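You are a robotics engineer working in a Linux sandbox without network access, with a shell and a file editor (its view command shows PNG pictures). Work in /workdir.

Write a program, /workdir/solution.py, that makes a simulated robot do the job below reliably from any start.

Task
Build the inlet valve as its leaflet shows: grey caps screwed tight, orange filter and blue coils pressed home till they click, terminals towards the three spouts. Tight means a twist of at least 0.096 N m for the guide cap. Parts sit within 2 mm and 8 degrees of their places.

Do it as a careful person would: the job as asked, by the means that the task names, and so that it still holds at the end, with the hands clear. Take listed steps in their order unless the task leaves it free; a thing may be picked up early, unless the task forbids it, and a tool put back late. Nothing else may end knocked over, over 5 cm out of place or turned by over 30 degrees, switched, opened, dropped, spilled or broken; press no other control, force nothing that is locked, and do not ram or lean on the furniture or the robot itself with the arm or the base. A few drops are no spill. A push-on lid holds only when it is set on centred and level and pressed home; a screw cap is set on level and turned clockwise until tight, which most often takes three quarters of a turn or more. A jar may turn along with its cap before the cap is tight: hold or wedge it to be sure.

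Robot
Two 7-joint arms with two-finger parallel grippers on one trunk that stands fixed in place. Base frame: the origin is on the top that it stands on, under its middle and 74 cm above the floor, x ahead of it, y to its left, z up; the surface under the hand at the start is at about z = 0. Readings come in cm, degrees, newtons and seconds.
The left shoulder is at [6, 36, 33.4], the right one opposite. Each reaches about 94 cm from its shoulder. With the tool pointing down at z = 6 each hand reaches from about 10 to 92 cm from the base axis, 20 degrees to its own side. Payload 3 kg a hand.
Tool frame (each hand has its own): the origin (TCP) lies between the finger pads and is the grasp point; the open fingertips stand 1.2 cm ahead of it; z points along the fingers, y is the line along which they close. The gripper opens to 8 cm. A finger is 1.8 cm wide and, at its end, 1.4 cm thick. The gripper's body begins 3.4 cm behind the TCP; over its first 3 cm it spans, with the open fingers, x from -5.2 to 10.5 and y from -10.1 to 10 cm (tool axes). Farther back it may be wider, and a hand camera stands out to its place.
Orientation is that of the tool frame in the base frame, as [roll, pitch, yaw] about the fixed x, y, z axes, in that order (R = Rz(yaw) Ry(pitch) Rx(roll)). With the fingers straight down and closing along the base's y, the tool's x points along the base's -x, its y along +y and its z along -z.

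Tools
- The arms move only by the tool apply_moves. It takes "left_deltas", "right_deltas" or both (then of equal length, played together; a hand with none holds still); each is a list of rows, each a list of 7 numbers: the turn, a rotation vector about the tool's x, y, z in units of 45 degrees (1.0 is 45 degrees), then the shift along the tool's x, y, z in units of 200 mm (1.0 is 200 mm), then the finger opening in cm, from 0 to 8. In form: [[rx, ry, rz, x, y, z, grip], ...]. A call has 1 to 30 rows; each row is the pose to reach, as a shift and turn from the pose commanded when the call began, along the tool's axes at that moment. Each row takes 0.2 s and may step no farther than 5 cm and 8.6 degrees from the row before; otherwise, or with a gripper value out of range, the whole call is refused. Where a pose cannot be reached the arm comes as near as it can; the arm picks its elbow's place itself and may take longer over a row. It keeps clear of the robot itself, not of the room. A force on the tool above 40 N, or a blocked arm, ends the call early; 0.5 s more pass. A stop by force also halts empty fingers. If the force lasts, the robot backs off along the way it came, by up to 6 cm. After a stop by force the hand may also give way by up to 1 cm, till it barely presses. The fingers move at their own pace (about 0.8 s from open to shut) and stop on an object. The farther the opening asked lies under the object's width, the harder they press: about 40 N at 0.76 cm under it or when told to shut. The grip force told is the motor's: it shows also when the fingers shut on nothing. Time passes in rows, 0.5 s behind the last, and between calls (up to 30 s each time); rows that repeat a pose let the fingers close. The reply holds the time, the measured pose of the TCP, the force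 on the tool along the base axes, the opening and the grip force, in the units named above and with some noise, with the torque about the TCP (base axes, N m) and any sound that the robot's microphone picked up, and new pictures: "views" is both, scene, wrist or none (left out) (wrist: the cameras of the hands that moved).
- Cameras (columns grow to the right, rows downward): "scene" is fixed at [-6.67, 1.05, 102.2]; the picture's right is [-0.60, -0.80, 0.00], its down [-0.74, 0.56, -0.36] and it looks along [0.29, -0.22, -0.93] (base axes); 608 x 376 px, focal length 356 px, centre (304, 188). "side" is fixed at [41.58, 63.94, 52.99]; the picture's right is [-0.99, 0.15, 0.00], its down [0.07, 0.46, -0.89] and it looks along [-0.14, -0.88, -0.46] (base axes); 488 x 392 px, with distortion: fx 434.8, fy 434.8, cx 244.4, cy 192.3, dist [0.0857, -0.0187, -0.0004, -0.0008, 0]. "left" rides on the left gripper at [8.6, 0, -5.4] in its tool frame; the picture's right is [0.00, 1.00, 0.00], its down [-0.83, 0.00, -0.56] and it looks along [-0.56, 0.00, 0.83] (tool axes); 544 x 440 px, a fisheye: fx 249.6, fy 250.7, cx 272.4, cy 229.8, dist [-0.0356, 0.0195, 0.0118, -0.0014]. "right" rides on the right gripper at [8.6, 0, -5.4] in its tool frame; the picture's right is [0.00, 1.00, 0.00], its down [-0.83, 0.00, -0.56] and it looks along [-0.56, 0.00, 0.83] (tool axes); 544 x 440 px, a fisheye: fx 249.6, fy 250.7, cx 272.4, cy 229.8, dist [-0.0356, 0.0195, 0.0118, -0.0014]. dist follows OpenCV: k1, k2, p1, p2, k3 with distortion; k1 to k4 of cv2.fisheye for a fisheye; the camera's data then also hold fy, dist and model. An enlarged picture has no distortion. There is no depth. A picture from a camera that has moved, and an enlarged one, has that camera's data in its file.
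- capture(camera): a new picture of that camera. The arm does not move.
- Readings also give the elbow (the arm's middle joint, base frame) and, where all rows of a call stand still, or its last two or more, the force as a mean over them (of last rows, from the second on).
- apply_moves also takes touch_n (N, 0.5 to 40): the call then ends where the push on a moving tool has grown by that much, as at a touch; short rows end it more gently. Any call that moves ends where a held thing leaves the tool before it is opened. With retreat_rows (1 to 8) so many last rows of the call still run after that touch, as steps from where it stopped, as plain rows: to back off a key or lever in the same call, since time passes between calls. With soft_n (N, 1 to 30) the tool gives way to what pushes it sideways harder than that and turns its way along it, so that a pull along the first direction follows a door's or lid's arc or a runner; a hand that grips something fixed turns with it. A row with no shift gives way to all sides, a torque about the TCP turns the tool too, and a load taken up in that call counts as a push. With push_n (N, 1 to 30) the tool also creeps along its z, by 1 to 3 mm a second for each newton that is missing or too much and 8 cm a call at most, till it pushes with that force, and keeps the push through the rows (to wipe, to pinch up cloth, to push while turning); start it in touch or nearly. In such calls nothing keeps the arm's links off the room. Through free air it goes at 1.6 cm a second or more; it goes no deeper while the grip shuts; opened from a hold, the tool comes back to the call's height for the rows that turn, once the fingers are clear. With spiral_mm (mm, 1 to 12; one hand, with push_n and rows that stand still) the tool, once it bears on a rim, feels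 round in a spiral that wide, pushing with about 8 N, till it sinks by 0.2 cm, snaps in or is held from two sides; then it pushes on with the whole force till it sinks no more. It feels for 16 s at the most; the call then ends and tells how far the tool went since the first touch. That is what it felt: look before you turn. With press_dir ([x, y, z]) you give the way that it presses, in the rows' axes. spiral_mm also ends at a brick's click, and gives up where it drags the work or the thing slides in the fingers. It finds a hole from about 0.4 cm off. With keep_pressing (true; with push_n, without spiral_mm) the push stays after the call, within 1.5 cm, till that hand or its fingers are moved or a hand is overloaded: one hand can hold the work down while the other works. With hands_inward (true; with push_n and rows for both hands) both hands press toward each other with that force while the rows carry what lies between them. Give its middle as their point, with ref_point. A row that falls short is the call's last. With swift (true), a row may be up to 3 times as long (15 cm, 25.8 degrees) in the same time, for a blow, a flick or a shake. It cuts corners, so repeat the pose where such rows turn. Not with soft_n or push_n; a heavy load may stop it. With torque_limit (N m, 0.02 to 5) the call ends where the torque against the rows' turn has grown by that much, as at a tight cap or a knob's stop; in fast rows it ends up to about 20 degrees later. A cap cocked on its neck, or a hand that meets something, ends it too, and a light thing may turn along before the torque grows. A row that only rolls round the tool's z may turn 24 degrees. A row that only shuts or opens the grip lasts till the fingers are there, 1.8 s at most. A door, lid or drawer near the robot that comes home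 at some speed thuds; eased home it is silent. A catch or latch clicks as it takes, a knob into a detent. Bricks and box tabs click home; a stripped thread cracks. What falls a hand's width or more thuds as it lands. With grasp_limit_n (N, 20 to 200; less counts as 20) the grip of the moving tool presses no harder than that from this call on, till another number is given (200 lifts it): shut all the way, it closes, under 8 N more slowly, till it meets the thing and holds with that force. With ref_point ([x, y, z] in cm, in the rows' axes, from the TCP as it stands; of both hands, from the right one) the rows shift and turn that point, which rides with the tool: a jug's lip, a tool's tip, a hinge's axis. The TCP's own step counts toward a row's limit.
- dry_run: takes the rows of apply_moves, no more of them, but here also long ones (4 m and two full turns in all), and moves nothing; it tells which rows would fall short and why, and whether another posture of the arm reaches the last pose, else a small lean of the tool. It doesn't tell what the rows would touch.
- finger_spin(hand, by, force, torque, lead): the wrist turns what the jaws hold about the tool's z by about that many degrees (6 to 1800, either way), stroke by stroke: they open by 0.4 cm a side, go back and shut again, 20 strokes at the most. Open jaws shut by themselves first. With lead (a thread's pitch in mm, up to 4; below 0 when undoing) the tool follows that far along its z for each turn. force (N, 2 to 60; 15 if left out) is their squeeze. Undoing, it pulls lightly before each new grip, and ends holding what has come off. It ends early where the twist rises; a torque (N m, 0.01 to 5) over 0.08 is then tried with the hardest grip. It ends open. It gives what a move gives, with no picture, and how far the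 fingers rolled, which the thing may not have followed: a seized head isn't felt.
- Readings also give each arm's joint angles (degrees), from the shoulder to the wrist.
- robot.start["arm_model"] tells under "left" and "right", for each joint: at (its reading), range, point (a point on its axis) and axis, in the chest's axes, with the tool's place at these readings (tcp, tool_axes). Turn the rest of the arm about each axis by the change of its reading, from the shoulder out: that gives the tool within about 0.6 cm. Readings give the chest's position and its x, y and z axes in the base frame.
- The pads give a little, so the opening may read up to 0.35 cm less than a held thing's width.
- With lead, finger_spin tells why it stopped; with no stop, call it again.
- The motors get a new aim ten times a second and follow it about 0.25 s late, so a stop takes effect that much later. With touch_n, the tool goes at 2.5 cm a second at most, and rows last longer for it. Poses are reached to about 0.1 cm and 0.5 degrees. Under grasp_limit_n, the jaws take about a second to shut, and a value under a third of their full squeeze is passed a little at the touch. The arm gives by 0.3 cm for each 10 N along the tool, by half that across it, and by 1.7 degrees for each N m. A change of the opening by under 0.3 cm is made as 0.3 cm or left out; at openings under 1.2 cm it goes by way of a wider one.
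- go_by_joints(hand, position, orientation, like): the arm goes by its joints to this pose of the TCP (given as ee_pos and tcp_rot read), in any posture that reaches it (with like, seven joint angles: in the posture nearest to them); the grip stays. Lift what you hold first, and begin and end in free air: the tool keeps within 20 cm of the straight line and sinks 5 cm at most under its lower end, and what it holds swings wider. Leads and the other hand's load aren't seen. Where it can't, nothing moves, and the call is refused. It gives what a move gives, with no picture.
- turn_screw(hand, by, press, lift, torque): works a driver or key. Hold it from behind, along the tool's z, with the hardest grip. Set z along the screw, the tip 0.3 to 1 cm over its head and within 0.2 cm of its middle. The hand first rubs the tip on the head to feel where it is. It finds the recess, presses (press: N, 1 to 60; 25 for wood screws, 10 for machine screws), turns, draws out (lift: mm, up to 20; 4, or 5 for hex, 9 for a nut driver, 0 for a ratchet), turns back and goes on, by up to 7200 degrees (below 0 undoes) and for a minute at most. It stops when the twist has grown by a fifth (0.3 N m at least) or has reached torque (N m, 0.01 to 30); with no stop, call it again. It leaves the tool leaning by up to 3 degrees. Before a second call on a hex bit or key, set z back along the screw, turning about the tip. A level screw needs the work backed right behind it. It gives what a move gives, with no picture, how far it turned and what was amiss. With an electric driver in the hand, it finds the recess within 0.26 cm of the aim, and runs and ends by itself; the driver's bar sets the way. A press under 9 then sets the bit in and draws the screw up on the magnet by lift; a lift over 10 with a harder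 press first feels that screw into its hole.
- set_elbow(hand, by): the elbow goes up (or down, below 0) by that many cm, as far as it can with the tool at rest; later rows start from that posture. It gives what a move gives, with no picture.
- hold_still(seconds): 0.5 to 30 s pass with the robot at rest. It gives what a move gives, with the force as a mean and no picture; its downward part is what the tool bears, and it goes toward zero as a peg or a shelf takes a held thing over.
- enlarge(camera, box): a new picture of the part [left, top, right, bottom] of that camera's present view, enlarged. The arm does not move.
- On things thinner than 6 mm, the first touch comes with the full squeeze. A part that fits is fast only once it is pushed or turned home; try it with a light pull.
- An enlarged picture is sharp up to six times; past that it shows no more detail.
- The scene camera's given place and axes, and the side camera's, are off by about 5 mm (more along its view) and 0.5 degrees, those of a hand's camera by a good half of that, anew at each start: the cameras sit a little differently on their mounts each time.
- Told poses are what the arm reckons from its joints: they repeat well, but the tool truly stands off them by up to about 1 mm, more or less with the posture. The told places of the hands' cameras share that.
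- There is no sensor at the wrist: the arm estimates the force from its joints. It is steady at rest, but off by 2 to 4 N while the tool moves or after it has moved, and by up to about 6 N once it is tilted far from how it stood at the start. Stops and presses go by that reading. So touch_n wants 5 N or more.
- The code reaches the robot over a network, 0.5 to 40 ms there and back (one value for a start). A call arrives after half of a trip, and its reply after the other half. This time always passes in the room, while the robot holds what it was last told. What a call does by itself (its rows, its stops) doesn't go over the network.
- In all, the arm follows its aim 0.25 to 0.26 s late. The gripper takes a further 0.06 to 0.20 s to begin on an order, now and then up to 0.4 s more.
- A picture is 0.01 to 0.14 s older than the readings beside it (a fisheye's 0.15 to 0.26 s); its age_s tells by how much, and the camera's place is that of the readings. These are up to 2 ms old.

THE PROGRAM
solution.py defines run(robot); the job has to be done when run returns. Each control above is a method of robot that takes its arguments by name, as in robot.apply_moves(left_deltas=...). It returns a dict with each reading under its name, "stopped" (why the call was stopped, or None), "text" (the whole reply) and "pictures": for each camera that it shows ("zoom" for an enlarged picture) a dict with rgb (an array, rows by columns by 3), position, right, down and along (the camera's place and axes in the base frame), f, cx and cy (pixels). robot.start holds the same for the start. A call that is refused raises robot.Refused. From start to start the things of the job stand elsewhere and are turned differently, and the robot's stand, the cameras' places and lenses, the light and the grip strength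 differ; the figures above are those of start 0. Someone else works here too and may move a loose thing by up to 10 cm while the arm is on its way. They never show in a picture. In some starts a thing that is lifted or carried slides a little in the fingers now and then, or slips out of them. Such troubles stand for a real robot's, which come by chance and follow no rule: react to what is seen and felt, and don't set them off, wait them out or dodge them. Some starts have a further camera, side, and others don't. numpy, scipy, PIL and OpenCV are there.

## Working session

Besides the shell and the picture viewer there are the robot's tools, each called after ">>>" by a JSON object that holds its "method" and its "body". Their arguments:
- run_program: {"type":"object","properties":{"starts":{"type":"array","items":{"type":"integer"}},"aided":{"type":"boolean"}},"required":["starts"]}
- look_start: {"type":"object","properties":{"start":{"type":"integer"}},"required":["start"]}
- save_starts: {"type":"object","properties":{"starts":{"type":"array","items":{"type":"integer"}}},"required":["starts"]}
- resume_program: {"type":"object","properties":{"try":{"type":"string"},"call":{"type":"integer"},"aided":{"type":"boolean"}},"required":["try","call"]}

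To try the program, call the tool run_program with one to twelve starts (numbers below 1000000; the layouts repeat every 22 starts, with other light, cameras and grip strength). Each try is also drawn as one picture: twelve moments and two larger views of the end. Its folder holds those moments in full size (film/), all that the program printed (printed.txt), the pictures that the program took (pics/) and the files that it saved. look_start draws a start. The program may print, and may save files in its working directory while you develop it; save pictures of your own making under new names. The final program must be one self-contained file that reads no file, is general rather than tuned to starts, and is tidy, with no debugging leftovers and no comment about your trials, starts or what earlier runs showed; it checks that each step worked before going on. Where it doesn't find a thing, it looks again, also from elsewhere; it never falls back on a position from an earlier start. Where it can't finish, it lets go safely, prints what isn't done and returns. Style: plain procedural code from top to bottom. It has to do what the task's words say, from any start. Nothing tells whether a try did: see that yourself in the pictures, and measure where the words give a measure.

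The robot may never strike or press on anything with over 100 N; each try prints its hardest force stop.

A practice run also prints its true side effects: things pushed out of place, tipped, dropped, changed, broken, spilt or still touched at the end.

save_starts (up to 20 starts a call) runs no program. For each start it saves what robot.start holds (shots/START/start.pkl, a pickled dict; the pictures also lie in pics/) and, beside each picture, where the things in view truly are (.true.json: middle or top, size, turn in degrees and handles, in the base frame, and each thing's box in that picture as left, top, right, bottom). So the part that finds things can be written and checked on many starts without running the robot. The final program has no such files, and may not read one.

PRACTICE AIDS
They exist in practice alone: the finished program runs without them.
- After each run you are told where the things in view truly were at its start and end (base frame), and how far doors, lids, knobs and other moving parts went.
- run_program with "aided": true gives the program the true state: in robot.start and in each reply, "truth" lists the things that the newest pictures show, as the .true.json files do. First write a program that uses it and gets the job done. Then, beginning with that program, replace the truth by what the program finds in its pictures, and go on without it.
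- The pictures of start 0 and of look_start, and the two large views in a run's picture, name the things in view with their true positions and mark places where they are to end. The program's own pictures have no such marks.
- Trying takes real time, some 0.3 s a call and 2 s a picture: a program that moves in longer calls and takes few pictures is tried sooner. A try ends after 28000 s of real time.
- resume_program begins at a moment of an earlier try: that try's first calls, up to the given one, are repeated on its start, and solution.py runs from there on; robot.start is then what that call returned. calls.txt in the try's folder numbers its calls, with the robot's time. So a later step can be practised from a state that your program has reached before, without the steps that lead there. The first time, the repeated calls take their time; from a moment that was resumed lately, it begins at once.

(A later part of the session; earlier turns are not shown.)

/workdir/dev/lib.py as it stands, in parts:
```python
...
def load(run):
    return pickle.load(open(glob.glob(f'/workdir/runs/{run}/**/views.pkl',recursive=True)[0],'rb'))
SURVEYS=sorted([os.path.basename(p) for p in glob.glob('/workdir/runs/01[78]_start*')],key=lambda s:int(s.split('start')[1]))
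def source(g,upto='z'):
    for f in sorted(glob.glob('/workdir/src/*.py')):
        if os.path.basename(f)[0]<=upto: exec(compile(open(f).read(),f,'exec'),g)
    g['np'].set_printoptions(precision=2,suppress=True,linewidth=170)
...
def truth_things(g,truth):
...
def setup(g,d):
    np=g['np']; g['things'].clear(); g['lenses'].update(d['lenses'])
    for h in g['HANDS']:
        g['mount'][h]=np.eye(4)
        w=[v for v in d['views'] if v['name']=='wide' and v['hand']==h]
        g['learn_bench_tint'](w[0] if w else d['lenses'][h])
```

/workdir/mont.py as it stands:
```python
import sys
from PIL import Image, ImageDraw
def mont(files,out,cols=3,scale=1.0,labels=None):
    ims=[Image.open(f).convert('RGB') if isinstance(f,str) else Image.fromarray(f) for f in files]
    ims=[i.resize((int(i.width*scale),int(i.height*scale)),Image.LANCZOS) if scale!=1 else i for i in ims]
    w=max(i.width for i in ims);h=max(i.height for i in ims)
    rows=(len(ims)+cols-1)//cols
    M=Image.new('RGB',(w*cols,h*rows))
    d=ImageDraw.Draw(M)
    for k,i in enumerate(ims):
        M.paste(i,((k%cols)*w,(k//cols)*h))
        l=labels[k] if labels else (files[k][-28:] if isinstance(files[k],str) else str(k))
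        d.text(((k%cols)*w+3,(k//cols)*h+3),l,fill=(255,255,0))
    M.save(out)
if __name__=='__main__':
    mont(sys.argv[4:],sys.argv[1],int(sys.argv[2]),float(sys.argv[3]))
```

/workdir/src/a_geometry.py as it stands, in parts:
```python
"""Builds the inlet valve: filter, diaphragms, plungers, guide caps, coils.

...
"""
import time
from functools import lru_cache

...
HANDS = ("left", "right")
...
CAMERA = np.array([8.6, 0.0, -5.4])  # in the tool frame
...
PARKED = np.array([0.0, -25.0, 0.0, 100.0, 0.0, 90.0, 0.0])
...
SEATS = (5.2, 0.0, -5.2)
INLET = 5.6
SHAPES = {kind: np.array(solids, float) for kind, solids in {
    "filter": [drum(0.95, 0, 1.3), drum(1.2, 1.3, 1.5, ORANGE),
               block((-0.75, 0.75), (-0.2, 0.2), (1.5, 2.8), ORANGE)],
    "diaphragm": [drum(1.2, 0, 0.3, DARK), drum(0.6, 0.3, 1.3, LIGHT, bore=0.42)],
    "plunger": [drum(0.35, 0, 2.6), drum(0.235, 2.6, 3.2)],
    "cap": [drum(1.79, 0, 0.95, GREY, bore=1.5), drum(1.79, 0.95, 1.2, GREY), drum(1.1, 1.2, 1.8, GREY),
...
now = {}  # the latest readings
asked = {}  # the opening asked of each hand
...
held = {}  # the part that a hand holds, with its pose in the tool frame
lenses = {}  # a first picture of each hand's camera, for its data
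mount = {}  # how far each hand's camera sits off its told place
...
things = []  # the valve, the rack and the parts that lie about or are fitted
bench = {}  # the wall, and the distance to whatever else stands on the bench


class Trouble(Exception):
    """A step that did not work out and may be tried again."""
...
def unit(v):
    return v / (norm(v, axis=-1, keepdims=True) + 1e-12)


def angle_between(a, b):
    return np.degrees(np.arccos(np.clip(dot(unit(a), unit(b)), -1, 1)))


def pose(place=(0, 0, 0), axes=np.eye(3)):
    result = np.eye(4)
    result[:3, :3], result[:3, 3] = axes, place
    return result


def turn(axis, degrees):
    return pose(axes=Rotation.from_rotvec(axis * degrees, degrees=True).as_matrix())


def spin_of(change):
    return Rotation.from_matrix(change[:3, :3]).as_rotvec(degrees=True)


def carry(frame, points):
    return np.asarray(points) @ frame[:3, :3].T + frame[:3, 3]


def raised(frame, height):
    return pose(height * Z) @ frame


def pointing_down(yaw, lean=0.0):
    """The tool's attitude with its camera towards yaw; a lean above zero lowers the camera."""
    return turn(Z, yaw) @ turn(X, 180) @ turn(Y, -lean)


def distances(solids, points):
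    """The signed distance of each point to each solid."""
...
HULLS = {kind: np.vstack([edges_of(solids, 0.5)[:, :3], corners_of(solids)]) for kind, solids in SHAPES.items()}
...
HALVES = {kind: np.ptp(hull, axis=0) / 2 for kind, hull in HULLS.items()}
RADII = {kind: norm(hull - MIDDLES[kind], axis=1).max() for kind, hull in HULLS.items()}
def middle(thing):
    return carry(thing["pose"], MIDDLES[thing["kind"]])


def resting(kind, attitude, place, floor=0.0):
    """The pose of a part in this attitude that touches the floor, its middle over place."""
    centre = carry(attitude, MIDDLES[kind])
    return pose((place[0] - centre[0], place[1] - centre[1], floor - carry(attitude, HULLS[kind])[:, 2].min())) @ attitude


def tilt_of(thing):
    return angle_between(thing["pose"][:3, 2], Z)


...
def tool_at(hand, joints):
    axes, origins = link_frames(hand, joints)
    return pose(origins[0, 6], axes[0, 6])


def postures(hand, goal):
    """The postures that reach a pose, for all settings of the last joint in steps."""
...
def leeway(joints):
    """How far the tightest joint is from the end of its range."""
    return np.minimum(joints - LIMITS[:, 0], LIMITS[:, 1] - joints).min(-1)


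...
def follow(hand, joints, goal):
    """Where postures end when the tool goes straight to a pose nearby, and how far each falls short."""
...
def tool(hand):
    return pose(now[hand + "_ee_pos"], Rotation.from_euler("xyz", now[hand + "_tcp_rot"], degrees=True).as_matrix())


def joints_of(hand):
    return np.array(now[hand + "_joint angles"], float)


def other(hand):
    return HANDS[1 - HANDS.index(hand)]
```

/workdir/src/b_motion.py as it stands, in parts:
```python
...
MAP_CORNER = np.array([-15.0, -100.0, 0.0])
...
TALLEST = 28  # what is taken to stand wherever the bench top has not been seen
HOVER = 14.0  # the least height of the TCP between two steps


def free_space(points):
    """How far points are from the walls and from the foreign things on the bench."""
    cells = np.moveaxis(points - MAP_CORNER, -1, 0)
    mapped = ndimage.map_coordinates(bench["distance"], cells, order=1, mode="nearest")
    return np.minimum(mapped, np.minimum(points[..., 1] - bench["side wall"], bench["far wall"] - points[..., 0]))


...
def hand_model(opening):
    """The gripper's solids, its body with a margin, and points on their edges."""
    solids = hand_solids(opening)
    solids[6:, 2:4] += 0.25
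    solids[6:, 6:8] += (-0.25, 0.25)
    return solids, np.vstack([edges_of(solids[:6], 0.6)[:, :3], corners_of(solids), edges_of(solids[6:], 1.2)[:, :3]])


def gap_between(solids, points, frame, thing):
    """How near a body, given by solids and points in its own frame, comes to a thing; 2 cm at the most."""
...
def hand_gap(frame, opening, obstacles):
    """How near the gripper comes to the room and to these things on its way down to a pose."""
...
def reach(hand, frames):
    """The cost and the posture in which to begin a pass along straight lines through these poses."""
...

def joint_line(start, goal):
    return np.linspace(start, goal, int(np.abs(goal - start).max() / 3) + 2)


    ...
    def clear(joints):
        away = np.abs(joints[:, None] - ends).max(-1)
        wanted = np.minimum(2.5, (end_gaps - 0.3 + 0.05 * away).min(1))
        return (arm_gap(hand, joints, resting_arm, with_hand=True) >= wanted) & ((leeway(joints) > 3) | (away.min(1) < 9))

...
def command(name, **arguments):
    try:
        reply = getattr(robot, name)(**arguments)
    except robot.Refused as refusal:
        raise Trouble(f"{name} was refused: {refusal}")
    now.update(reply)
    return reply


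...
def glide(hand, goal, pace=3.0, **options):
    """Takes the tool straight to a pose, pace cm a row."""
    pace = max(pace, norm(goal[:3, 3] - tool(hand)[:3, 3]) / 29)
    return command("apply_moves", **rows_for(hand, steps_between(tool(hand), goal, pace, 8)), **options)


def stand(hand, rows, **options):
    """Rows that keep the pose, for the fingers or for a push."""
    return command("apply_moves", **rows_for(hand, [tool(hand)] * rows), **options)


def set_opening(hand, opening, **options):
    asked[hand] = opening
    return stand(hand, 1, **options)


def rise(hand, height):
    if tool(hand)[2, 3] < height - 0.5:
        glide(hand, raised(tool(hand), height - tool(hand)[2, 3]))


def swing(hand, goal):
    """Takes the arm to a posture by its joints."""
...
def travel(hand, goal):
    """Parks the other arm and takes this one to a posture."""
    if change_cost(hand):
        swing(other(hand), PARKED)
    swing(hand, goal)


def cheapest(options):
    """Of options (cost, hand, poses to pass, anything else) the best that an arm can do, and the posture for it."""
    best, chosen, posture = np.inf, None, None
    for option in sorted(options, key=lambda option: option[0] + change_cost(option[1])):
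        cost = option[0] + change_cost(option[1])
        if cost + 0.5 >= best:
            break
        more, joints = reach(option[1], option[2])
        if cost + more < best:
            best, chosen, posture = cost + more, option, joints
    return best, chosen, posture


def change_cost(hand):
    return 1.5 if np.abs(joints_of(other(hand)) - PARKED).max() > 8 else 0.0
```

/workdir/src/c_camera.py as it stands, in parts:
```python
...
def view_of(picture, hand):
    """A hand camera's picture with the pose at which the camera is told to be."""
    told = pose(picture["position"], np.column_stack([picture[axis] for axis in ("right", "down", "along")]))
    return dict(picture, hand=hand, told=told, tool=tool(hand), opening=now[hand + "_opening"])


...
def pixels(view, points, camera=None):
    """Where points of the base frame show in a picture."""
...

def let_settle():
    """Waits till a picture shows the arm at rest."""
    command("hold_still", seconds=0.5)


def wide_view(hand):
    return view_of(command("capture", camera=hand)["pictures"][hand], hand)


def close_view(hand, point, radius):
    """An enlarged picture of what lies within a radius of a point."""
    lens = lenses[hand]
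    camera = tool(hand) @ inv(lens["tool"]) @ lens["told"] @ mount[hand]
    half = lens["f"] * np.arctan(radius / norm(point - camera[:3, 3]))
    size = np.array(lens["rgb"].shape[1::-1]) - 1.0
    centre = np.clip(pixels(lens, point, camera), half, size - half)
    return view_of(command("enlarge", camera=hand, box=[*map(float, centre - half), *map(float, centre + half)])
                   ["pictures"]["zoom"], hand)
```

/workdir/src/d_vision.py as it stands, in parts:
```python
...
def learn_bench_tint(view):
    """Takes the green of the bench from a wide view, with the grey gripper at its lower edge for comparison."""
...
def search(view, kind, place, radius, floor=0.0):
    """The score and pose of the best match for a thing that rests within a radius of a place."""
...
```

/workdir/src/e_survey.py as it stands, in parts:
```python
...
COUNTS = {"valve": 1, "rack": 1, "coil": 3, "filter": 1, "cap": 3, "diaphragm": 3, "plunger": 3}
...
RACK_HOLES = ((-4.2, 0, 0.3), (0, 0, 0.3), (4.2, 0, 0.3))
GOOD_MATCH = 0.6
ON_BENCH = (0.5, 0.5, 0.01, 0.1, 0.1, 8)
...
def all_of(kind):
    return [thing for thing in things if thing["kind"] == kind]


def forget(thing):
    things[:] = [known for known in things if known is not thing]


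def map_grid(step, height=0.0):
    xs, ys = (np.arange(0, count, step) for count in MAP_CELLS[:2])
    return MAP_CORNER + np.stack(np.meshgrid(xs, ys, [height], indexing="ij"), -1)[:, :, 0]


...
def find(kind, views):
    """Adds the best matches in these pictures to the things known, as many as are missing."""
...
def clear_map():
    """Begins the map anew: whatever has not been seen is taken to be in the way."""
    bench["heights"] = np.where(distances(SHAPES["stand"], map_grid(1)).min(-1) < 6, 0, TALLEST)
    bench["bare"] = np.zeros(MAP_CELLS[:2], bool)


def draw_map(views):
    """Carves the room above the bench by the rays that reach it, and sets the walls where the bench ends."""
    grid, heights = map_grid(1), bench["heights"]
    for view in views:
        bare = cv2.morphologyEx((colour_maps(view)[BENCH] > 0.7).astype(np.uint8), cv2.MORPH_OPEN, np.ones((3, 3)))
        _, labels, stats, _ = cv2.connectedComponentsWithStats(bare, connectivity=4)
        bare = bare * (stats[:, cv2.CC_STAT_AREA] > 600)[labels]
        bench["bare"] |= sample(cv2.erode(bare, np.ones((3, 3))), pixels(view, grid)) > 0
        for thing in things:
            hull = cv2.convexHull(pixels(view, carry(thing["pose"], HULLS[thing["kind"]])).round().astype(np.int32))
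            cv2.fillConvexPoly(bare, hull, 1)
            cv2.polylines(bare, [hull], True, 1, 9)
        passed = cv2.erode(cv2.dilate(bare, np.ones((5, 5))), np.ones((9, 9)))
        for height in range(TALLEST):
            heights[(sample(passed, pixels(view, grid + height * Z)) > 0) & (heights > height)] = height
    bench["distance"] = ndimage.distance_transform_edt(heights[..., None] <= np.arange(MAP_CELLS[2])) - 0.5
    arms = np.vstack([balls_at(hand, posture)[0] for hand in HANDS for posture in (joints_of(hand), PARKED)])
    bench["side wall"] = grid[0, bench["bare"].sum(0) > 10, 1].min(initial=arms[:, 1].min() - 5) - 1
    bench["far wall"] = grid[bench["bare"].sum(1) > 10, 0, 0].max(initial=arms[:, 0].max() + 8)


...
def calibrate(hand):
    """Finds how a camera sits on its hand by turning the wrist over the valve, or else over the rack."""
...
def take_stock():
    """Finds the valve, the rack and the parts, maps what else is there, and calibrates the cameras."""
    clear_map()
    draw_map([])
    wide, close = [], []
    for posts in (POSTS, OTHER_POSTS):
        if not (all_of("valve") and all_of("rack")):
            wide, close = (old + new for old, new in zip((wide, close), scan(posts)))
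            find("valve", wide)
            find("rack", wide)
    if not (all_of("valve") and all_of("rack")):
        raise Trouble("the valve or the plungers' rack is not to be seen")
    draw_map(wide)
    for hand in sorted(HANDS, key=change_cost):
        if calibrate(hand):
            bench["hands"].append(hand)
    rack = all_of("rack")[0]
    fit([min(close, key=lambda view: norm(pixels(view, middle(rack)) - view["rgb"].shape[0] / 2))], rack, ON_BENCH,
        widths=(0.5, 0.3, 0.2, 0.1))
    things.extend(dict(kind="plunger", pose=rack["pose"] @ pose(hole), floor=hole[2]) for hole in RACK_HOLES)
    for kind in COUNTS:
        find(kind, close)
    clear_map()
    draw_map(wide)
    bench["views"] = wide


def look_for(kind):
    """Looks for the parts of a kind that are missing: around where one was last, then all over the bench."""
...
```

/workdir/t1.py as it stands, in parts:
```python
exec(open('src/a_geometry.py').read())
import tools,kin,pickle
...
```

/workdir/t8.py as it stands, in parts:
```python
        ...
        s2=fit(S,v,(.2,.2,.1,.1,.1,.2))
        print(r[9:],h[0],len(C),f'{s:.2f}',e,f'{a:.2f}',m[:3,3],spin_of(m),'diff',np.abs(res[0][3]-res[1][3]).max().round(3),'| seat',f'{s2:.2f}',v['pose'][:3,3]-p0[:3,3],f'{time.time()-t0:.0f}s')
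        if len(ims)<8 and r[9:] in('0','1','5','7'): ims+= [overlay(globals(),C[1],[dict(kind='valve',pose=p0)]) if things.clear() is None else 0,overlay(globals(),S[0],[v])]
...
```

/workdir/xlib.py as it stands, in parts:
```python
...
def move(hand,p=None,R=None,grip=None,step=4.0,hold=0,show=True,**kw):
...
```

```bash
cd /workdir && python - <<'E'
def sub(f,a,b):
    s=open(f).read(); assert s.count(a)==1,(f,a,s.count(a)); open(f,'w').write(s.replace(a,b))
f='src/a_geometry.py'
sub(f,'import time\n','import heapq\n')
sub(f,'''bench = {}  # the wall, and the distance to whatever else stands on the bench
''','''bench = {}  # the map: the walls, and whatever else stands on the bench
usable = []  # the hands whose cameras are calibrated; the first one builds the valve
''')
f='src/b_motion.py'
sub(f,'''HOVER = 14.0  # the least height of the TCP between two steps
''','''HOVER = 14.0  # the height of the TCP between two steps
HOVERS = (HOVER, 12.0)  # the lower one is for where the wrist can't bend enough
''')
sub(f,'''    now.update(reply)
''','''    now.update(reply, settled=name in ("hold_still", "capture", "enlarge"))
''')
s=open(f).read()
i=s.index('def cheapest(options)'); s=s[:i].rstrip()+'\n'
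s=s.replace('''def joint_line(start, goal):''','''def change_cost(hand):
    """The cost of having to park the other arm first."""
    return 1.5 if np.abs(joints_of(other(hand)) - PARKED).max() > 8 else 0.0


def cheapest(acts, *checks):
    """The act that costs least in all. Each check adds its cost, and is made only where it may matter."""
    queue = sorted((act["cost"] + change_cost(act["hand"]), 0, number) for number, act in enumerate(acts))
    while queue and queue[0][0] < np.inf:
        cost, passed, number = heapq.heappop(queue)
        if passed == len(checks):
            return acts[number]
        more = checks[passed](acts[number])
        acts[number]["cost"] += more
        heapq.heappush(queue, (cost + more - 0.6, passed + 1, number))
    return None


def add_posture(act):
    cost, act["posture"] = reach(act["hand"], act["way"])
    return cost


def add_approach(act):
    """Plans an act's way: a pose from which the camera sees its target, one over its goal, and the goal."""
    hand, goal, least = act["hand"], act["goal"], np.inf
    if not (leeway(postures(hand, goal)) > 2).any():
        return least
    rays = [goal[:3, :3] @ (-np.sin(slant), 0, np.cos(slant)) for slant in np.radians([6, 18, 31])]
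    for cost, height, ray in sorted(((angle_between(ray, -Z) / 30 + (HOVER - height) / 4, height, ray)
                                     for height in HOVERS for ray in rays), key=lambda choice: choice[0]):
        if cost + 2 < least:
            over = raised(goal, height - goal[2, 3])
            eye = carry(over, CAMERA)
            way = [pose(act["target"] - eye - ray * (act["target"] - eye)[2] / ray[2]) @ over, over, goal]
            more, posture = reach(hand, way)
            if cost + more < least:
                least = cost + more
                act.update(way=way, posture=posture)
    return least


def joint_line(start, goal):''')
s=s.replace('''def stand(hand, rows''','''def move(hand, goal, **options):
    """A glide that is to meet nothing."""
    if glide(hand, goal, **options)["stopped"]:
        raise Trouble(f"the {hand} hand was {now['stopped']}")


def lower(hand, goal):
    """A glide down among the things, which ends at a light touch."""
    move(hand, goal, pace=1.0, touch_n=8)


def stand(hand, rows''')
s=s.replace('''        glide(hand, raised(tool(hand), height - tool(hand)[2, 3]))''','''        move(hand, raised(tool(hand), height - tool(hand)[2, 3]))''')
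open(f,'w').write(s)
f='src/c_camera.py'
sub(f,'''    command("hold_still", seconds=0.5)
''','''    if not now["settled"]:
        command("hold_still", seconds=0.5)
''')
sub(f,'''    return view_of(command("capture", camera=hand)["pictures"][hand], hand)
''','''    let_settle()
    view = view_of(command("capture", camera=hand)["pictures"][hand], hand)
    if hand not in bench_tint:
        learn_bench_tint(view)
    return view
''')
sub(f,'''    lens = lenses[hand]
''','''    let_settle()
    lens = lenses[hand]
''')
f='src/e_survey.py'
sub(f,'''    for hand in sorted(HANDS, key=change_cost):
        if calibrate(hand):
            bench["hands"].append(hand)
''','''    usable.extend(hand for hand in sorted(HANDS, key=change_cost) if calibrate(hand))
''')
E
cat > src/f_plan.py <<'E'


# ---------------------------------------------------------------- where the parts belong

# For each kind, in the leaflet's order: the height of its foot when it is home, how far above that it
# begins to enter, the push in N that takes it home, and the ways that it may be turned.
ANY_YAW = range(0, 360, 15)
FITS = {"filter": dict(foot=3.1, entry=1.3, push=20, yaws=(90, 270)),
        "diaphragm": dict(foot=3.15, entry=0.45, push=0, yaws=ANY_YAW),
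        "plunger": dict(foot=3.6, entry=0.85, push=0, yaws=ANY_YAW),
        "cap": dict(foot=2.9, entry=2.7, push=0, yaws=ANY_YAW),
        "coil": dict(foot=4.7, entry=2.85, push=30, yaws=(180,))}
PLACES = [("filter", INLET, 0.0)] + [(kind, 0.0, y) for kind in list(FITS)[1:] for y in sorted(SEATS, key=abs)]


def home_of(place, yaw=None):
    kind, x, y = place
    yaw = FITS[kind]["yaws"][0] if yaw is None else yaw
    return all_of("valve")[0]["pose"] @ pose((x, y, FITS[kind]["foot"])) @ turn(Z, yaw)


def part_at(place):
    return next((thing for thing in things if thing.get("place") == place), None)


def loose(kind):
    return [thing for thing in all_of(kind) if "place" not in thing]


def things_later(kind):
    """The things as they will stand when the last part of a kind is due."""
    due = list(FITS)[:list(FITS).index(kind) + 1]
    return things + [dict(kind=place[0], pose=home_of(place)) for place in PLACES if place[0] in due and not part_at(place)]


# ---------------------------------------------------------------- choosing how to take a part and where to put it

# A hold: its height on the part's axis, the line along which the fingers close (None for any), the width
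# between them, how far it lies ahead of the TCP, and a handicap. With one under 1 the part can be fitted.
HOLDS = {"filter": [(2.45, Y, 0.4, 0.5, 0), (2.45, X, 1.5, 0.5, 0.9), (1.4, None, 2.4, 0.5, 1)],
         "diaphragm": [(1.0, None, 1.2, 0.9, 0), (0.15, None, 2.4, 0.6, 2)],
         "plunger": [(2.1, None, 0.7, 0.5, 0)],
         "cap": [(3.25, None, 1.15, 0.5, 0), (0.6, None, 3.58, 0.6, 2)],
         "coil": [(1.9, Y, 3.24, 0.6, 0)]}
STEADY_TILT = {"filter": 22, "diaphragm": 45, "plunger": 8, "cap": 36, "coil": 25}  # from which it rights itself
PICK_LEANS = (0, 10, -10, 20, -20, 25, -30, -40)
PUT_LEANS = range(-65, 30, 5)
RELEASE = 0.6  # by how much the fingers open to let go


def lowest_point(frame, opening):
    return (hand_model(round(opening, 1))[1] @ frame[2, :3]).min() + frame[2, 3]


def grasps(part):
    """The poses in which the fingers would close on one of a part's holds, clear of the bench."""
    axis = part["pose"][:3, 2]
    for height, across, width, depth, handicap in HOLDS[part["kind"]]:
        if across is None and abs(axis[2]) > 0.9:
            yaws = ANY_YAW
        else:
            line = np.cross(axis, Z) if across is None else part["pose"][:3, :3] @ across
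            yaws = np.degrees(np.arctan2(line[1], line[0])) + np.array([-90, 90]) if abs(line[2]) < 0.3 else ()
        for yaw in yaws:
            for lean in PICK_LEANS:
                goal = pose(carry(part["pose"], height * Z)) @ pointing_down(yaw, lean) @ pose(-depth * Z)
                back = max(0, 0.2 - lowest_point(goal, width)) / -goal[2, 2]
                if depth + back < 1.15:
                    goal = goal @ pose(-back * Z)
                    yield dict(part=part, kind=part["kind"], goal=goal, target=middle(part), width=width,
                               inside=inv(goal) @ part["pose"], hold=(height, width), cost=handicap + abs(lean) / 20,
                               fits=handicap < 1 and lean == 0 and tilt_of(part) < 15)


def add_room(act, obstacles):
    """Chooses how wide to open for a grasp, and tells the cost of a tight way in."""
    solids, points = hand_model(round(act["width"] + 0.3, 1))
    if gap_between(solids, points, act["goal"], act["part"]) < 0.05:
        return np.inf
    least = np.inf
    for slack in (0.8, 0.5, 0.3):
        gap = hand_gap(act["goal"], act["width"] + 2 * slack, [thing for thing in obstacles if thing is not act["part"]])
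        cost = 8 * max(0, 0.6 - min(gap, slack)) if gap > 0.1 else np.inf
        if cost < least:
            least, act["opening"] = cost, act["width"] + 2 * slack
        if gap > slack - 0.3 or gap < -0.6:
            break
    return least


def plan_fitting(hand, grip, place, obstacles):
    """The act that takes a part, held so, to its place."""
    def add_gap(act):
        gap = hand_gap(act["goal"], grip["width"] + RELEASE, obstacles)
        return 2 * max(0, 0.5 - gap) if gap > 0.05 else np.inf

    homes = [home_of(place, yaw) for yaw in FITS[place[0]]["yaws"]]
    return cheapest([dict(cost=0, hand=hand, home=home, goal=home @ inv(grip["inside"]), target=home[:3, 3])
                     for home in homes], add_gap, add_approach)


def plan_direct(parts, place, obstacles):
    """The best grasp of one of these parts with which the building hand can fit it at once."""
    known = {}

    def add_fitting(act):
        key = act["hold"], len(FITS[act["kind"]]["yaws"]) == 1 and act["inside"][0, 0] > 0
        if key not in known:
            known[key] = plan_fitting(act["hand"], act, place, [thing for thing in things if thing is not act["part"]])
        return known[key]["cost"] if known[key] else np.inf

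    return cheapest([dict(grasp, hand=usable[0]) for part in parts for grasp in grasps(part) if grasp["fits"]],
                    add_fitting, lambda act: add_room(act, obstacles), add_approach)


def put_downs(grip):
    """For each lean at which the hand clears the bench: the cost of the part's tilt, and the tool's pose."""
    for lean in PUT_LEANS:
        frame = resting(grip["kind"], pose(axes=(pointing_down(0, lean) @ grip["inside"])[:3, :3]), (0, 0))
        tilt, goal = angle_between(frame[:3, 2], Z), frame @ inv(grip["inside"])
        if lowest_point(goal, grip["width"]) > 0.15:
            yield tilt / 10 + 6 * (tilt > STEADY_TILT[grip["kind"]]), goal


def plan_fetch(parts):
    """The best grasp, by either hand, with which to set one of these parts out anew."""
    return cheapest([dict(grasp, hand=hand, fits=False, cost=grasp["cost"] + (hand != usable[0]))
                     for part in parts for grasp in grasps(part) for hand in usable],
                    lambda act: min((cost for cost, _ in put_downs(act)), default=np.inf),
                    lambda act: add_room(act, things), add_approach)


def free_spots():
    """Places on the bare bench, the roomiest near the valve first, each with its cost."""
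    grid = map_grid(2)
    room = np.minimum(ndimage.distance_transform_edt(bench["bare"])[::2, ::2] + 1, free_space(grid + 4 * Z))
    for solids, frame in [(SHAPES["stand"], np.eye(4))] + [(SHAPES[thing["kind"]], thing["pose"]) for thing in things]:
        room = np.minimum(room, distances(solids, carry(inv(frame), grid + 0.5 * Z)).min(-1))
    cost = np.maximum(0, 8 - room) / 2 + norm(grid - middle(all_of("valve")[0]), axis=-1) / 15 + np.where(room < 3.5, np.inf, 0)
    while np.isfinite(cost.min()):
        best = np.unravel_index(cost.argmin(), cost.shape)
        yield cost[best], grid[best]
        cost[norm(grid - grid[best], axis=-1) < 5] = np.inf


def settled(kind, frame):
    """The part as it will rest when it is let go in this pose."""
    part = dict(kind=kind, pose=frame, floor=0.0)
    if tilt_of(part) <= STEADY_TILT[kind]:
        upright = turn(unit(np.cross(frame[:3, 2], Z)), tilt_of(part)) @ pose(axes=frame[:3, :3])
        part["pose"] = resting(kind, upright, frame[:3, 3])
    return part


def plan_put_down():
    """The act that sets the held part down where the building hand can take it well."""
    kind, known = held["kind"], {}
    place, later = next(place for place in PLACES if place[0] == kind), things_later(kind)

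    def add_gap(act):
        gap = hand_gap(act["goal"], held["width"] + 2, later)
        return 2 * max(0, 1.5 - gap) if gap > 0.1 or lowest_point(act["goal"], held["width"]) < gap + 0.1 else np.inf

    def add_prospect(act):
        part = settled(kind, act["goal"] @ held["inside"])
        key = tuple(act["target"]), FITS[kind]["yaws"] is not ANY_YAW and round(spin_of(part["pose"])[2] / 20)
        if key not in known:
            known[key] = plan_direct([part], place, later)
        return known[key]["cost"] / 2 if known[key] else 6

    leans = sorted(put_downs(held), key=lambda choice: choice[0])[:3]
    return cheapest([dict(cost=cost + more, hand=held["hand"], goal=pose(spot) @ turn(Z, yaw) @ goal, target=spot)
                     for cost, spot in list(free_spots())[:25] for more, goal in leans for yaw in range(0, 360, 30)],
                    add_gap, add_approach, add_prospect)


def choose_builder():
    """Puts first the hand that gets at all of the valve most easily."""
    def hardest(hand):
        acts = [cheapest([dict(cost=0, hand=hand, target=home_of(place)[:3, 3],
                               goal=pose(home_of(place)[:3, 3] + 2.5 * Z) @ pointing_down(yaw))
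                          for yaw in range(0, 360, 90)], add_approach) for place in PLACES[:4]]
        return max(act["cost"] if act else np.inf for act in acts)

    costs = {hand: hardest(hand) for hand in usable}
    if not np.isfinite(list(costs.values())).any():
        raise Trouble("neither hand can work at the valve")
    usable.sort(key=costs.get)
E
cat > src/g_work.py <<'E'


# ---------------------------------------------------------------- taking a part and setting it down

def nearest(acts, goal):
    """The act whose goal is most like a pose."""
    return min(acts, default=None,
               key=lambda act: norm(act["goal"][:3, 3] - goal[:3, 3]) + norm(spin_of(inv(goal) @ act["goal"])) / 5)


def look_at(hand, part):
    """Finds a loose part again from close by; one that is gone is forgotten."""
    kind, place = part["kind"], middle(part)
    view = close_view(hand, place, RADII[kind] + 2)
    score, part["pose"] = search(view, kind, place, 1.5, part["floor"])
    share = fit([view], part, ON_BENCH if tilt_of(part) < 1 else (0.3, 0.3, 0.1, 4, 4, 8))
    if score < GOOD_MATCH or share < 0.3:
        forget(part)
        bench["last seen"] = place
        raise Trouble(f"a {kind} is no longer where it was")


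def grips_part(hand, width):
    return 0.45 * width < now[hand + "_opening"] < width + 0.4 and now[hand + "_gripper_force"] > 2


def take(plan):
    """Goes to a part, looks at it and lifts it, unless it turns out to need another plan."""
    hand, part = plan["hand"], plan["part"]
    set_opening(hand, plan["opening"])
    travel(hand, plan["posture"])
    look_at(hand, part)
    grasp = nearest([grasp for grasp in grasps(part) if grasp["hold"] == plan["hold"]], plan["goal"])
    if (grasp is None or norm(spin_of(inv(plan["goal"]) @ grasp["goal"])) > 20
            or angle_between(grasp["inside"][:3, 2], plan["inside"][:3, 2]) > 20 or add_room(grasp, things) == np.inf):
        return
    goal, height = grasp["goal"], plan["way"][1][2, 3]
    if grasp["opening"] != plan["opening"]:
        set_opening(hand, grasp["opening"])
    move(hand, raised(goal, height - goal[2, 3]))
    lower(hand, raised(goal, 3))
    lower(hand, goal)
    soft = part["kind"] == "diaphragm"
    set_opening(hand, grasp["width"] - 0.4 if soft else 0.0, grasp_limit_n=20 if soft else 200)
    if not grips_part(hand, grasp["width"]):
        set_opening(hand, grasp["opening"])
        raise Trouble(f"the fingers did not close on the {part['kind']}")
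    missed = (inv(tool(hand)) @ goal)[:3, 3] * (1, 0, 1)
    held.update(hand=hand, kind=part["kind"], width=grasp["width"], inside=pose(missed) @ grasp["inside"],
                fits=plan["fits"] and grasp["fits"])
    forget(part)
    move(hand, raised(tool(hand), 2), pace=1.0)
    rise(hand, height)


def look_at_held():
    """Sees how the held part sits in the fingers by now."""
    hand = held["hand"]
    let_settle()
    frame = tool(hand)
    part = dict(kind=held["kind"], pose=frame @ held["inside"])
    view = close_view(hand, middle(part), RADII[part["kind"]] + 0.8)
    squash = 0.3 if part["kind"] == "diaphragm" else 0
    share = fit([view], part, (0.1, 0.03, 0.1, 0.5, 3, 0.5, squash), axes=frame[:3, :3])
    held["inside"] = inv(frame) @ part["pose"]
    return share


def let_go():
    """Eases off whatever the hand presses on, opens the fingers, and returns the part's kind and pose."""
    hand = held["hand"]
    part = dict(kind=held["kind"], pose=tool(hand) @ held["inside"])
    push = now[hand + "_force"][2]
    if push > 4:
        glide(hand, raised(tool(hand), 0.035 * (push - 2)), pace=0.3)
    set_opening(hand, held["width"] + RELEASE)
    held.clear()
    return part


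def set_down():
    """Stands the held part on a free spot of the bench."""
    act = plan_put_down()
    if act is None:
        raise Trouble(f"there is no room to set the {held['kind']} down")
    hand, (_, over, goal) = act["hand"], act["way"]
    travel(hand, act["posture"])
    move(hand, over)
    lower(hand, raised(goal, 2))
    look_at_held()
    glide(hand, raised(goal, -0.3), pace=0.15, touch_n=6)
    width = held["width"]
    part = let_go()
    things.append(settled(part["kind"], part["pose"]))
    set_opening(hand, min(8.0, max(width + 2, 2 * HALVES[part["kind"]][1] + 1)))
    move(hand, tool(hand) @ pose(-3 * Z), pace=1.0)
    rise(hand, over[2, 3])


# ---------------------------------------------------------------- fitting a part

def seen_shift(hand, place):
    """How far from its reckoned position a place of the valve is seen to be."""
    kind, x, y = place
    under = {"plunger": "diaphragm", "coil": "cap"}.get(kind)
    guide = part_at((under, x, y)) if under else all_of("valve")[0]
    reckoned, target = guide["pose"], home_of(place)[:3, 3]
    share = fit([close_view(hand, target, 2.8)], guide, (0.15, 0.15, 0.05, 0.1, 0.1, 0.1))
    shift, guide["pose"] = carry(guide["pose"] @ inv(reckoned), target) - target, reckoned
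    if share < 0.3:
        raise Trouble(f"the place for the {kind} does not look as it should")
    return pose(shift)


def press_home(hand, goal, entry, push):
    """Lowers the held part till it touches, feels for the hole if it is on the rim, and pushes it in."""
    lower(hand, raised(goal, entry + 0.6))
    glide(hand, raised(goal, -0.15), pace=0.12, touch_n=6)
    if tool(hand)[2, 3] - goal[2, 3] > max(entry - 0.4, 0.7):
        stand(hand, 3, push_n=10, spiral_mm=3)
    if push:
        stand(hand, 8, push_n=push)


def tighten(hand):
    for _ in range(3):
        reply = command("finger_spin", hand=hand, by=720, force=20, torque=0.15, lead=2)
        if "rose to the torque" in reply["text"]:
            return True
    return False


def sits_right(hand, part):
    """Whether a picture shows the part in the pose that it should have."""
    home, centre = part["pose"], middle(part)
    share = fit([close_view(hand, centre, RADII[part["kind"]] + 1)], part, (0.08, 0.08, 0.3, 4, 4, 4),
                widths=(0.25, 0.15, 0.1, 0.06, 0.04, 0.03))
    return share > 0.3 and norm(middle(part) - centre) < 0.25 and norm(spin_of(inv(home) @ part["pose"])) < 7


def insert(place):
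    """Fits the held part at its place."""
    hand, kind = held["hand"], held["kind"]
    act = plan_fitting(hand, held, place, things)
    if act is None:
        held["fits"] = False
        return
    travel(hand, act["posture"])
    home, over = seen_shift(hand, place) @ act["home"], act["way"][1]
    entry, push = FITS[kind]["entry"], FITS[kind]["push"]
    move(hand, over)
    lower(hand, raised(home @ inv(held["inside"]), entry + 1.2))
    look_at_held()
    press_home(hand, home @ inv(held["inside"]), entry, push)
    if kind == "cap":
        held.clear()
        tighten(hand)
        asked[hand] = now[hand + "_opening"]
    else:
        let_go()
    part = dict(kind=kind, pose=home, floor=home[2, 3])
    things.append(part)
    move(hand, raised(tool(hand), 2), pace=1.0)
    rise(hand, over[2, 3])
    if not sits_right(hand, part):
        raise Trouble(f"the {kind} does not sit right")
    part.update(place=place, pose=home_of(place) @ turn(Z, spin_of(inv(home_of(place)) @ home)[2]))


# ---------------------------------------------------------------- the job

MOST_STEPS = 120
MOST_TROUBLES = 20


def awkward_parts():
    """The parts that could not be taken straight to the valve when their turn comes."""
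    return [part for kind, place in {place[0]: place for place in PLACES}.items() for part in loose(kind)
            if not plan_direct([part], place, things_later(kind))]


def next_step(place):
    """Does the next thing that is needed to fill a place."""
    if held:
        if held["fits"] and held["kind"] == place[0]:
            insert(place)
        else:
            set_down()
        return
    for kind in FITS:
        if len(all_of(kind)) < COUNTS[kind]:
            look_for(kind)
    plan = plan_fetch(awkward_parts()) if place == PLACES[0] else None
    plan = plan or plan_direct(loose(place[0]), place, things) or plan_fetch(loose(place[0]))
    if plan is None:
        raise Trouble(f"there is no way to take a {place[0]}")
    take(plan)


def recover():
    """After a trouble: notes a part that has left the fingers, and lifts the hands out of the work."""
    command("hold_still", seconds=1)
    if held and not grips_part(held["hand"], held["width"]):
        bench["last seen"] = tool(held["hand"])[:3, 3]
        held.clear()
    for hand in HANDS:
        if tool(hand)[2, 3] < HOVERS[-1] - 0.5:
            glide(hand, raised(tool(hand), HOVERS[-1] - tool(hand)[2, 3]), pace=1.0)


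def build():
    troubles = 0
    for _ in range(MOST_STEPS):
        place = next((place for place in PLACES if not part_at(place)), None)
        if place is None or troubles > MOST_TROUBLES:
            return
        try:
            next_step(place)
        except Trouble as trouble:
            print(trouble)
            troubles += 1
            recover()


def run(given_robot):
    global robot
    robot = given_robot
    now.update(robot.start, settled=True)
    for hand in HANDS:
        asked[hand], mount[hand] = 8.0, np.eye(4)
        lenses[hand] = view_of(robot.start["pictures"][hand], hand)
    try:
        for hand in HANDS:
            rise(hand, 38)
        take_stock()
        choose_builder()
        build()
        if held:
            set_down()
        for hand in HANDS:
            swing(hand, PARKED)
    except Trouble as trouble:
        print(trouble)
    missing = [place[0] for place in PLACES if not part_at(place)]
    print("Not fitted: " + ", ".join(missing) if missing else "The valve is built.")
E
cat > dev/mock.py <<'E'
"""kinematic mock with true perception: python dev/mock.py starts..."""
import sys,time; sys.path.insert(0,'/workdir/dev')
from lib import *; source(globals())
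G=globals()
def prepare(n):
    f=f'/workdir/dev/stock{n}.pkl'
    if not os.path.exists(f):
        r=[s for s in SURVEYS if s.endswith(f'start{n}')][0]; d=load(r); setup(G,d); M=pickle.load(open('/workdir/dev/mounts2.pkl','rb'))
        for h in HANDS:
            now[h+'_joint angles']=PARKED
            if f'{n}{h[0]}' in M: mount[h]=M[f'{n}{h[0]}'][0]
        W=[v for v in d['views'] if v['name']=='wide']; S=[v for v in d['views'] if v['name']=='survey']; t0=time.time()
        find('valve',W); find('rack',W); rack=all_of('rack')[0]; t1=time.time()
        for h in HANDS:
            if f'{n}{h[0]}' in M: things[0]['pose']=M[f'{n}{h[0]}'][1]
        fit([min(S,key=lambda view:norm(pixels(view,middle(rack))-272))],rack,ON_BENCH,widths=(.5,.3,.2,.1))
        things.extend(dict(kind="plunger",pose=rack["pose"]@pose(hole),floor=hole[2]) for hole in RACK_HOLES)
        for k in COUNTS: find(k,S)
        t2=time.time(); clear_map(); draw_map(W)
        T=truth_things(G,d['truth']); e=[min(norm(middle(x)-middle(t)) for t in things if t['kind']==x['kind']) for x in T]
        print(n,len(things),f'{t1-t0:.0f}+{t2-t1:.0f}s',np.round(e,1),bench['side wall'],bench['far wall'])
        pickle.dump((things,bench),open(f,'wb'))
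    a,b=pickle.load(open(f,'rb')); things[:]=a; bench.clear(); bench.update(b)
class R:
    class Refused(Exception): pass
    def put(s,hand,q):
        T=tool_at(hand,q); return {hand+'_joint angles':list(q),hand+'_ee_pos':T[:3,3],hand+'_tcp_rot':Rotation.from_matrix(T[:3,:3]).as_euler('xyz',degrees=True),'stopped':None,hand+'_force':[0,0,0],hand+'_opening':2}
    def apply_moves(s,**k):
        for h in HANDS:
            if h+'_deltas' in k:
                T=tool(h); q=joints_of(h)[None]; assert len(k[h+'_deltas'])<=30
                for r in k[h+'_deltas']: q,e=follow(h,q,T@pose(np.array(r[3:6])*20)@turn(np.array(r[:3]),45))
                if e>.1 or leeway(q)<0: print('[SHORT]',e,q,end='')
                return s.put(h,q[0])
    def go_by_joints(s,hand,position,orientation,like): s.legs+=1; return s.put(hand,np.array(like))
    def hold_still(s,**k): return {}
def fake():
    G.update(look_at=lambda h,p:None,grips_part=lambda h,w:True,look_at_held=lambda:1,seen_shift=lambda h,p:np.eye(4),tighten=lambda h:True,sits_right=lambda h,p:True)
    t=take; pp=plan_put_down; pg=press_home
    def take2(p):
        lean=np.degrees(np.arcsin(-p['goal'][2,0]))
        print(f"{p['kind'][:3]}{p['hand'][0].upper()}{p['cost']:.0f}"+('' if p['fits'] else f"*({p['hold'][1]},{lean:.0f})")+(f"o{p['opening']-p['width']:.1f}" if p['opening']-p['width']<1.5 else ''),end=' ',flush=True); t(p)
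    def pp2():
        a=pp()
        if a: print(f">{a['target'][:2].astype(int)}t{angle_between((a['goal']@held['inside'])[:3,2],Z):.0f}c{a['cost']:.0f}",end=' ')
        return a
    G.update(take=take2,plan_put_down=pp2,press_home=lambda h,g,e,p:glide(h,g),MOST_TROUBLES=0)
if __name__=='__main__':
    for n in sys.argv[1:]: prepare(n)
    fake()
    for n in sys.argv[1:]:
        prepare(n); robot=R(); robot.legs=0; held.clear(); usable[:]=HANDS; t0=time.time()
        for h in HANDS: now.update(robot.put(h,PARKED)); asked[h]=8
        choose_builder(); print('\n#',n,usable[0],things[0]['pose'][:2,3].round(),end=': '); build(); print('| legs',robot.legs,f'{time.time()-t0:.0f}s',sum(bool(part_at(p)) for p in PLACES),end='')
E
export OMP_NUM_THREADS=1 OPENBLAS_NUM_THREADS=1; (timeout 500 python dev/mock.py 0 2 > /tmp/m0.txt 2>&1 & timeout 500 python dev/mock.py 1 3 > /tmp/m1.txt 2>&1; wait); cat /tmp/m0.txt /tmp/m1.txt | cut -c1-900
```

```text
0 15 17+25s [0.1 0.1 0.1 0.1 0.1 0.1 0.1 0.2 0.2 0.2 0.2 0.2 0.1] -55.0 68.0
2 15 14+14s [0.2 0.3 0.2 0.3 0.2 0.3 0.3 0.2 0.2 0.2 0.2 0.3 0.2] -60.0 67.0

# 0 left [ 26. -19.]: diaL3*(1.2,-20) >[ 13 -10]t0c3 diaL5*(1.2,25) >[27 -2]t10c6 capL13*(1.15,-0) >[39  6]t55c24 capL8*(3.58,-30) >[  5 -10]t35c17 capL15*(1.15,-0) >[39  6]t55c25 capL8*(3.58,-30) >[  9 -18]t35c17 capL3*(1.15,-20) >[ 17 -14]t0c4 coiL12*(3.24,25) >[ 25 -36]t10c8 there is no way to take a filter
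| legs 23 316s 0
# 2 left [ 31. -23.]: coiL3*(3.24,-10) the left arm finds no clear way
| legs 0 45s 01 15 22+31s [0.1 0.4 0.4 0.4 0.2 0.4 0.2 0.1 0.2 0.1 0.2 0.2 0.2] -80.0 73.0
3 15 23+20s [0.1 0.1 0.2 0.1 0.2 0.1 0.1 0.2 0.2 0.1 0.1 0.1 0.2] -70.0 67.0

# 1 right [ 31. -44.]: capR6*(1.15,20) >[ 17 -62]t35c14 filR8*(2.4,10) >[ 37 -60]t0c6 filR4 diaR12 diaR18 diaR16 pluR10 the right arm finds no clear way
| legs 26 320s 4
# 3 left [ 31. -33.]: diaL2*(1.2,-10) 
```

```bash
cd /workdir && cat > dev/maps.py <<'E'
import sys; sys.path.insert(0,'/workdir/dev')
from mock import *
ims=[]
for n in sys.argv[1:]:
    prepare(n)
    r=[s for s in SURVEYS if s.endswith(f'start{n}')][0]; d=load(r); keep=list(things); setup(G,d); things[:]=keep; M=pickle.load(open('/workdir/dev/mounts2.pkl','rb'))
    for h in HANDS:
        now[h+'_joint angles']=PARKED
        if f'{n}{h[0]}' in M: mount[h]=M[f'{n}{h[0]}'][0]
    W=[v for v in d['views'] if v['name']=='wide']; clear_map(); draw_map(W); pickle.dump((things,bench),open(f'/workdir/dev/stock{n}.pkl','wb'))
    H=bench['heights']; im=cv2.resize(cv2.applyColorMap((H*9).astype(np.uint8),cv2.COLORMAP_JET)[::-1,::-1,::-1].copy(),None,fx=5,fy=5,interpolation=0)
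    for t in things:
        for p in carry(t['pose'],HULLS[t['kind']])-MAP_CORNER: im[int(5*(105.5-p[0])),int(5*(149.5-p[1]))]=255
    ims.append(im[100:,50:700])
    if len(sys.argv)<4: ims.append(W[1]['rgb'])
mont(ims,'/workdir/v/a.png',2 if len(ims)<5 else 3,1 if len(ims)<5 else .8)
E
python dev/maps.py 0 1
```

```text
(no output)
```

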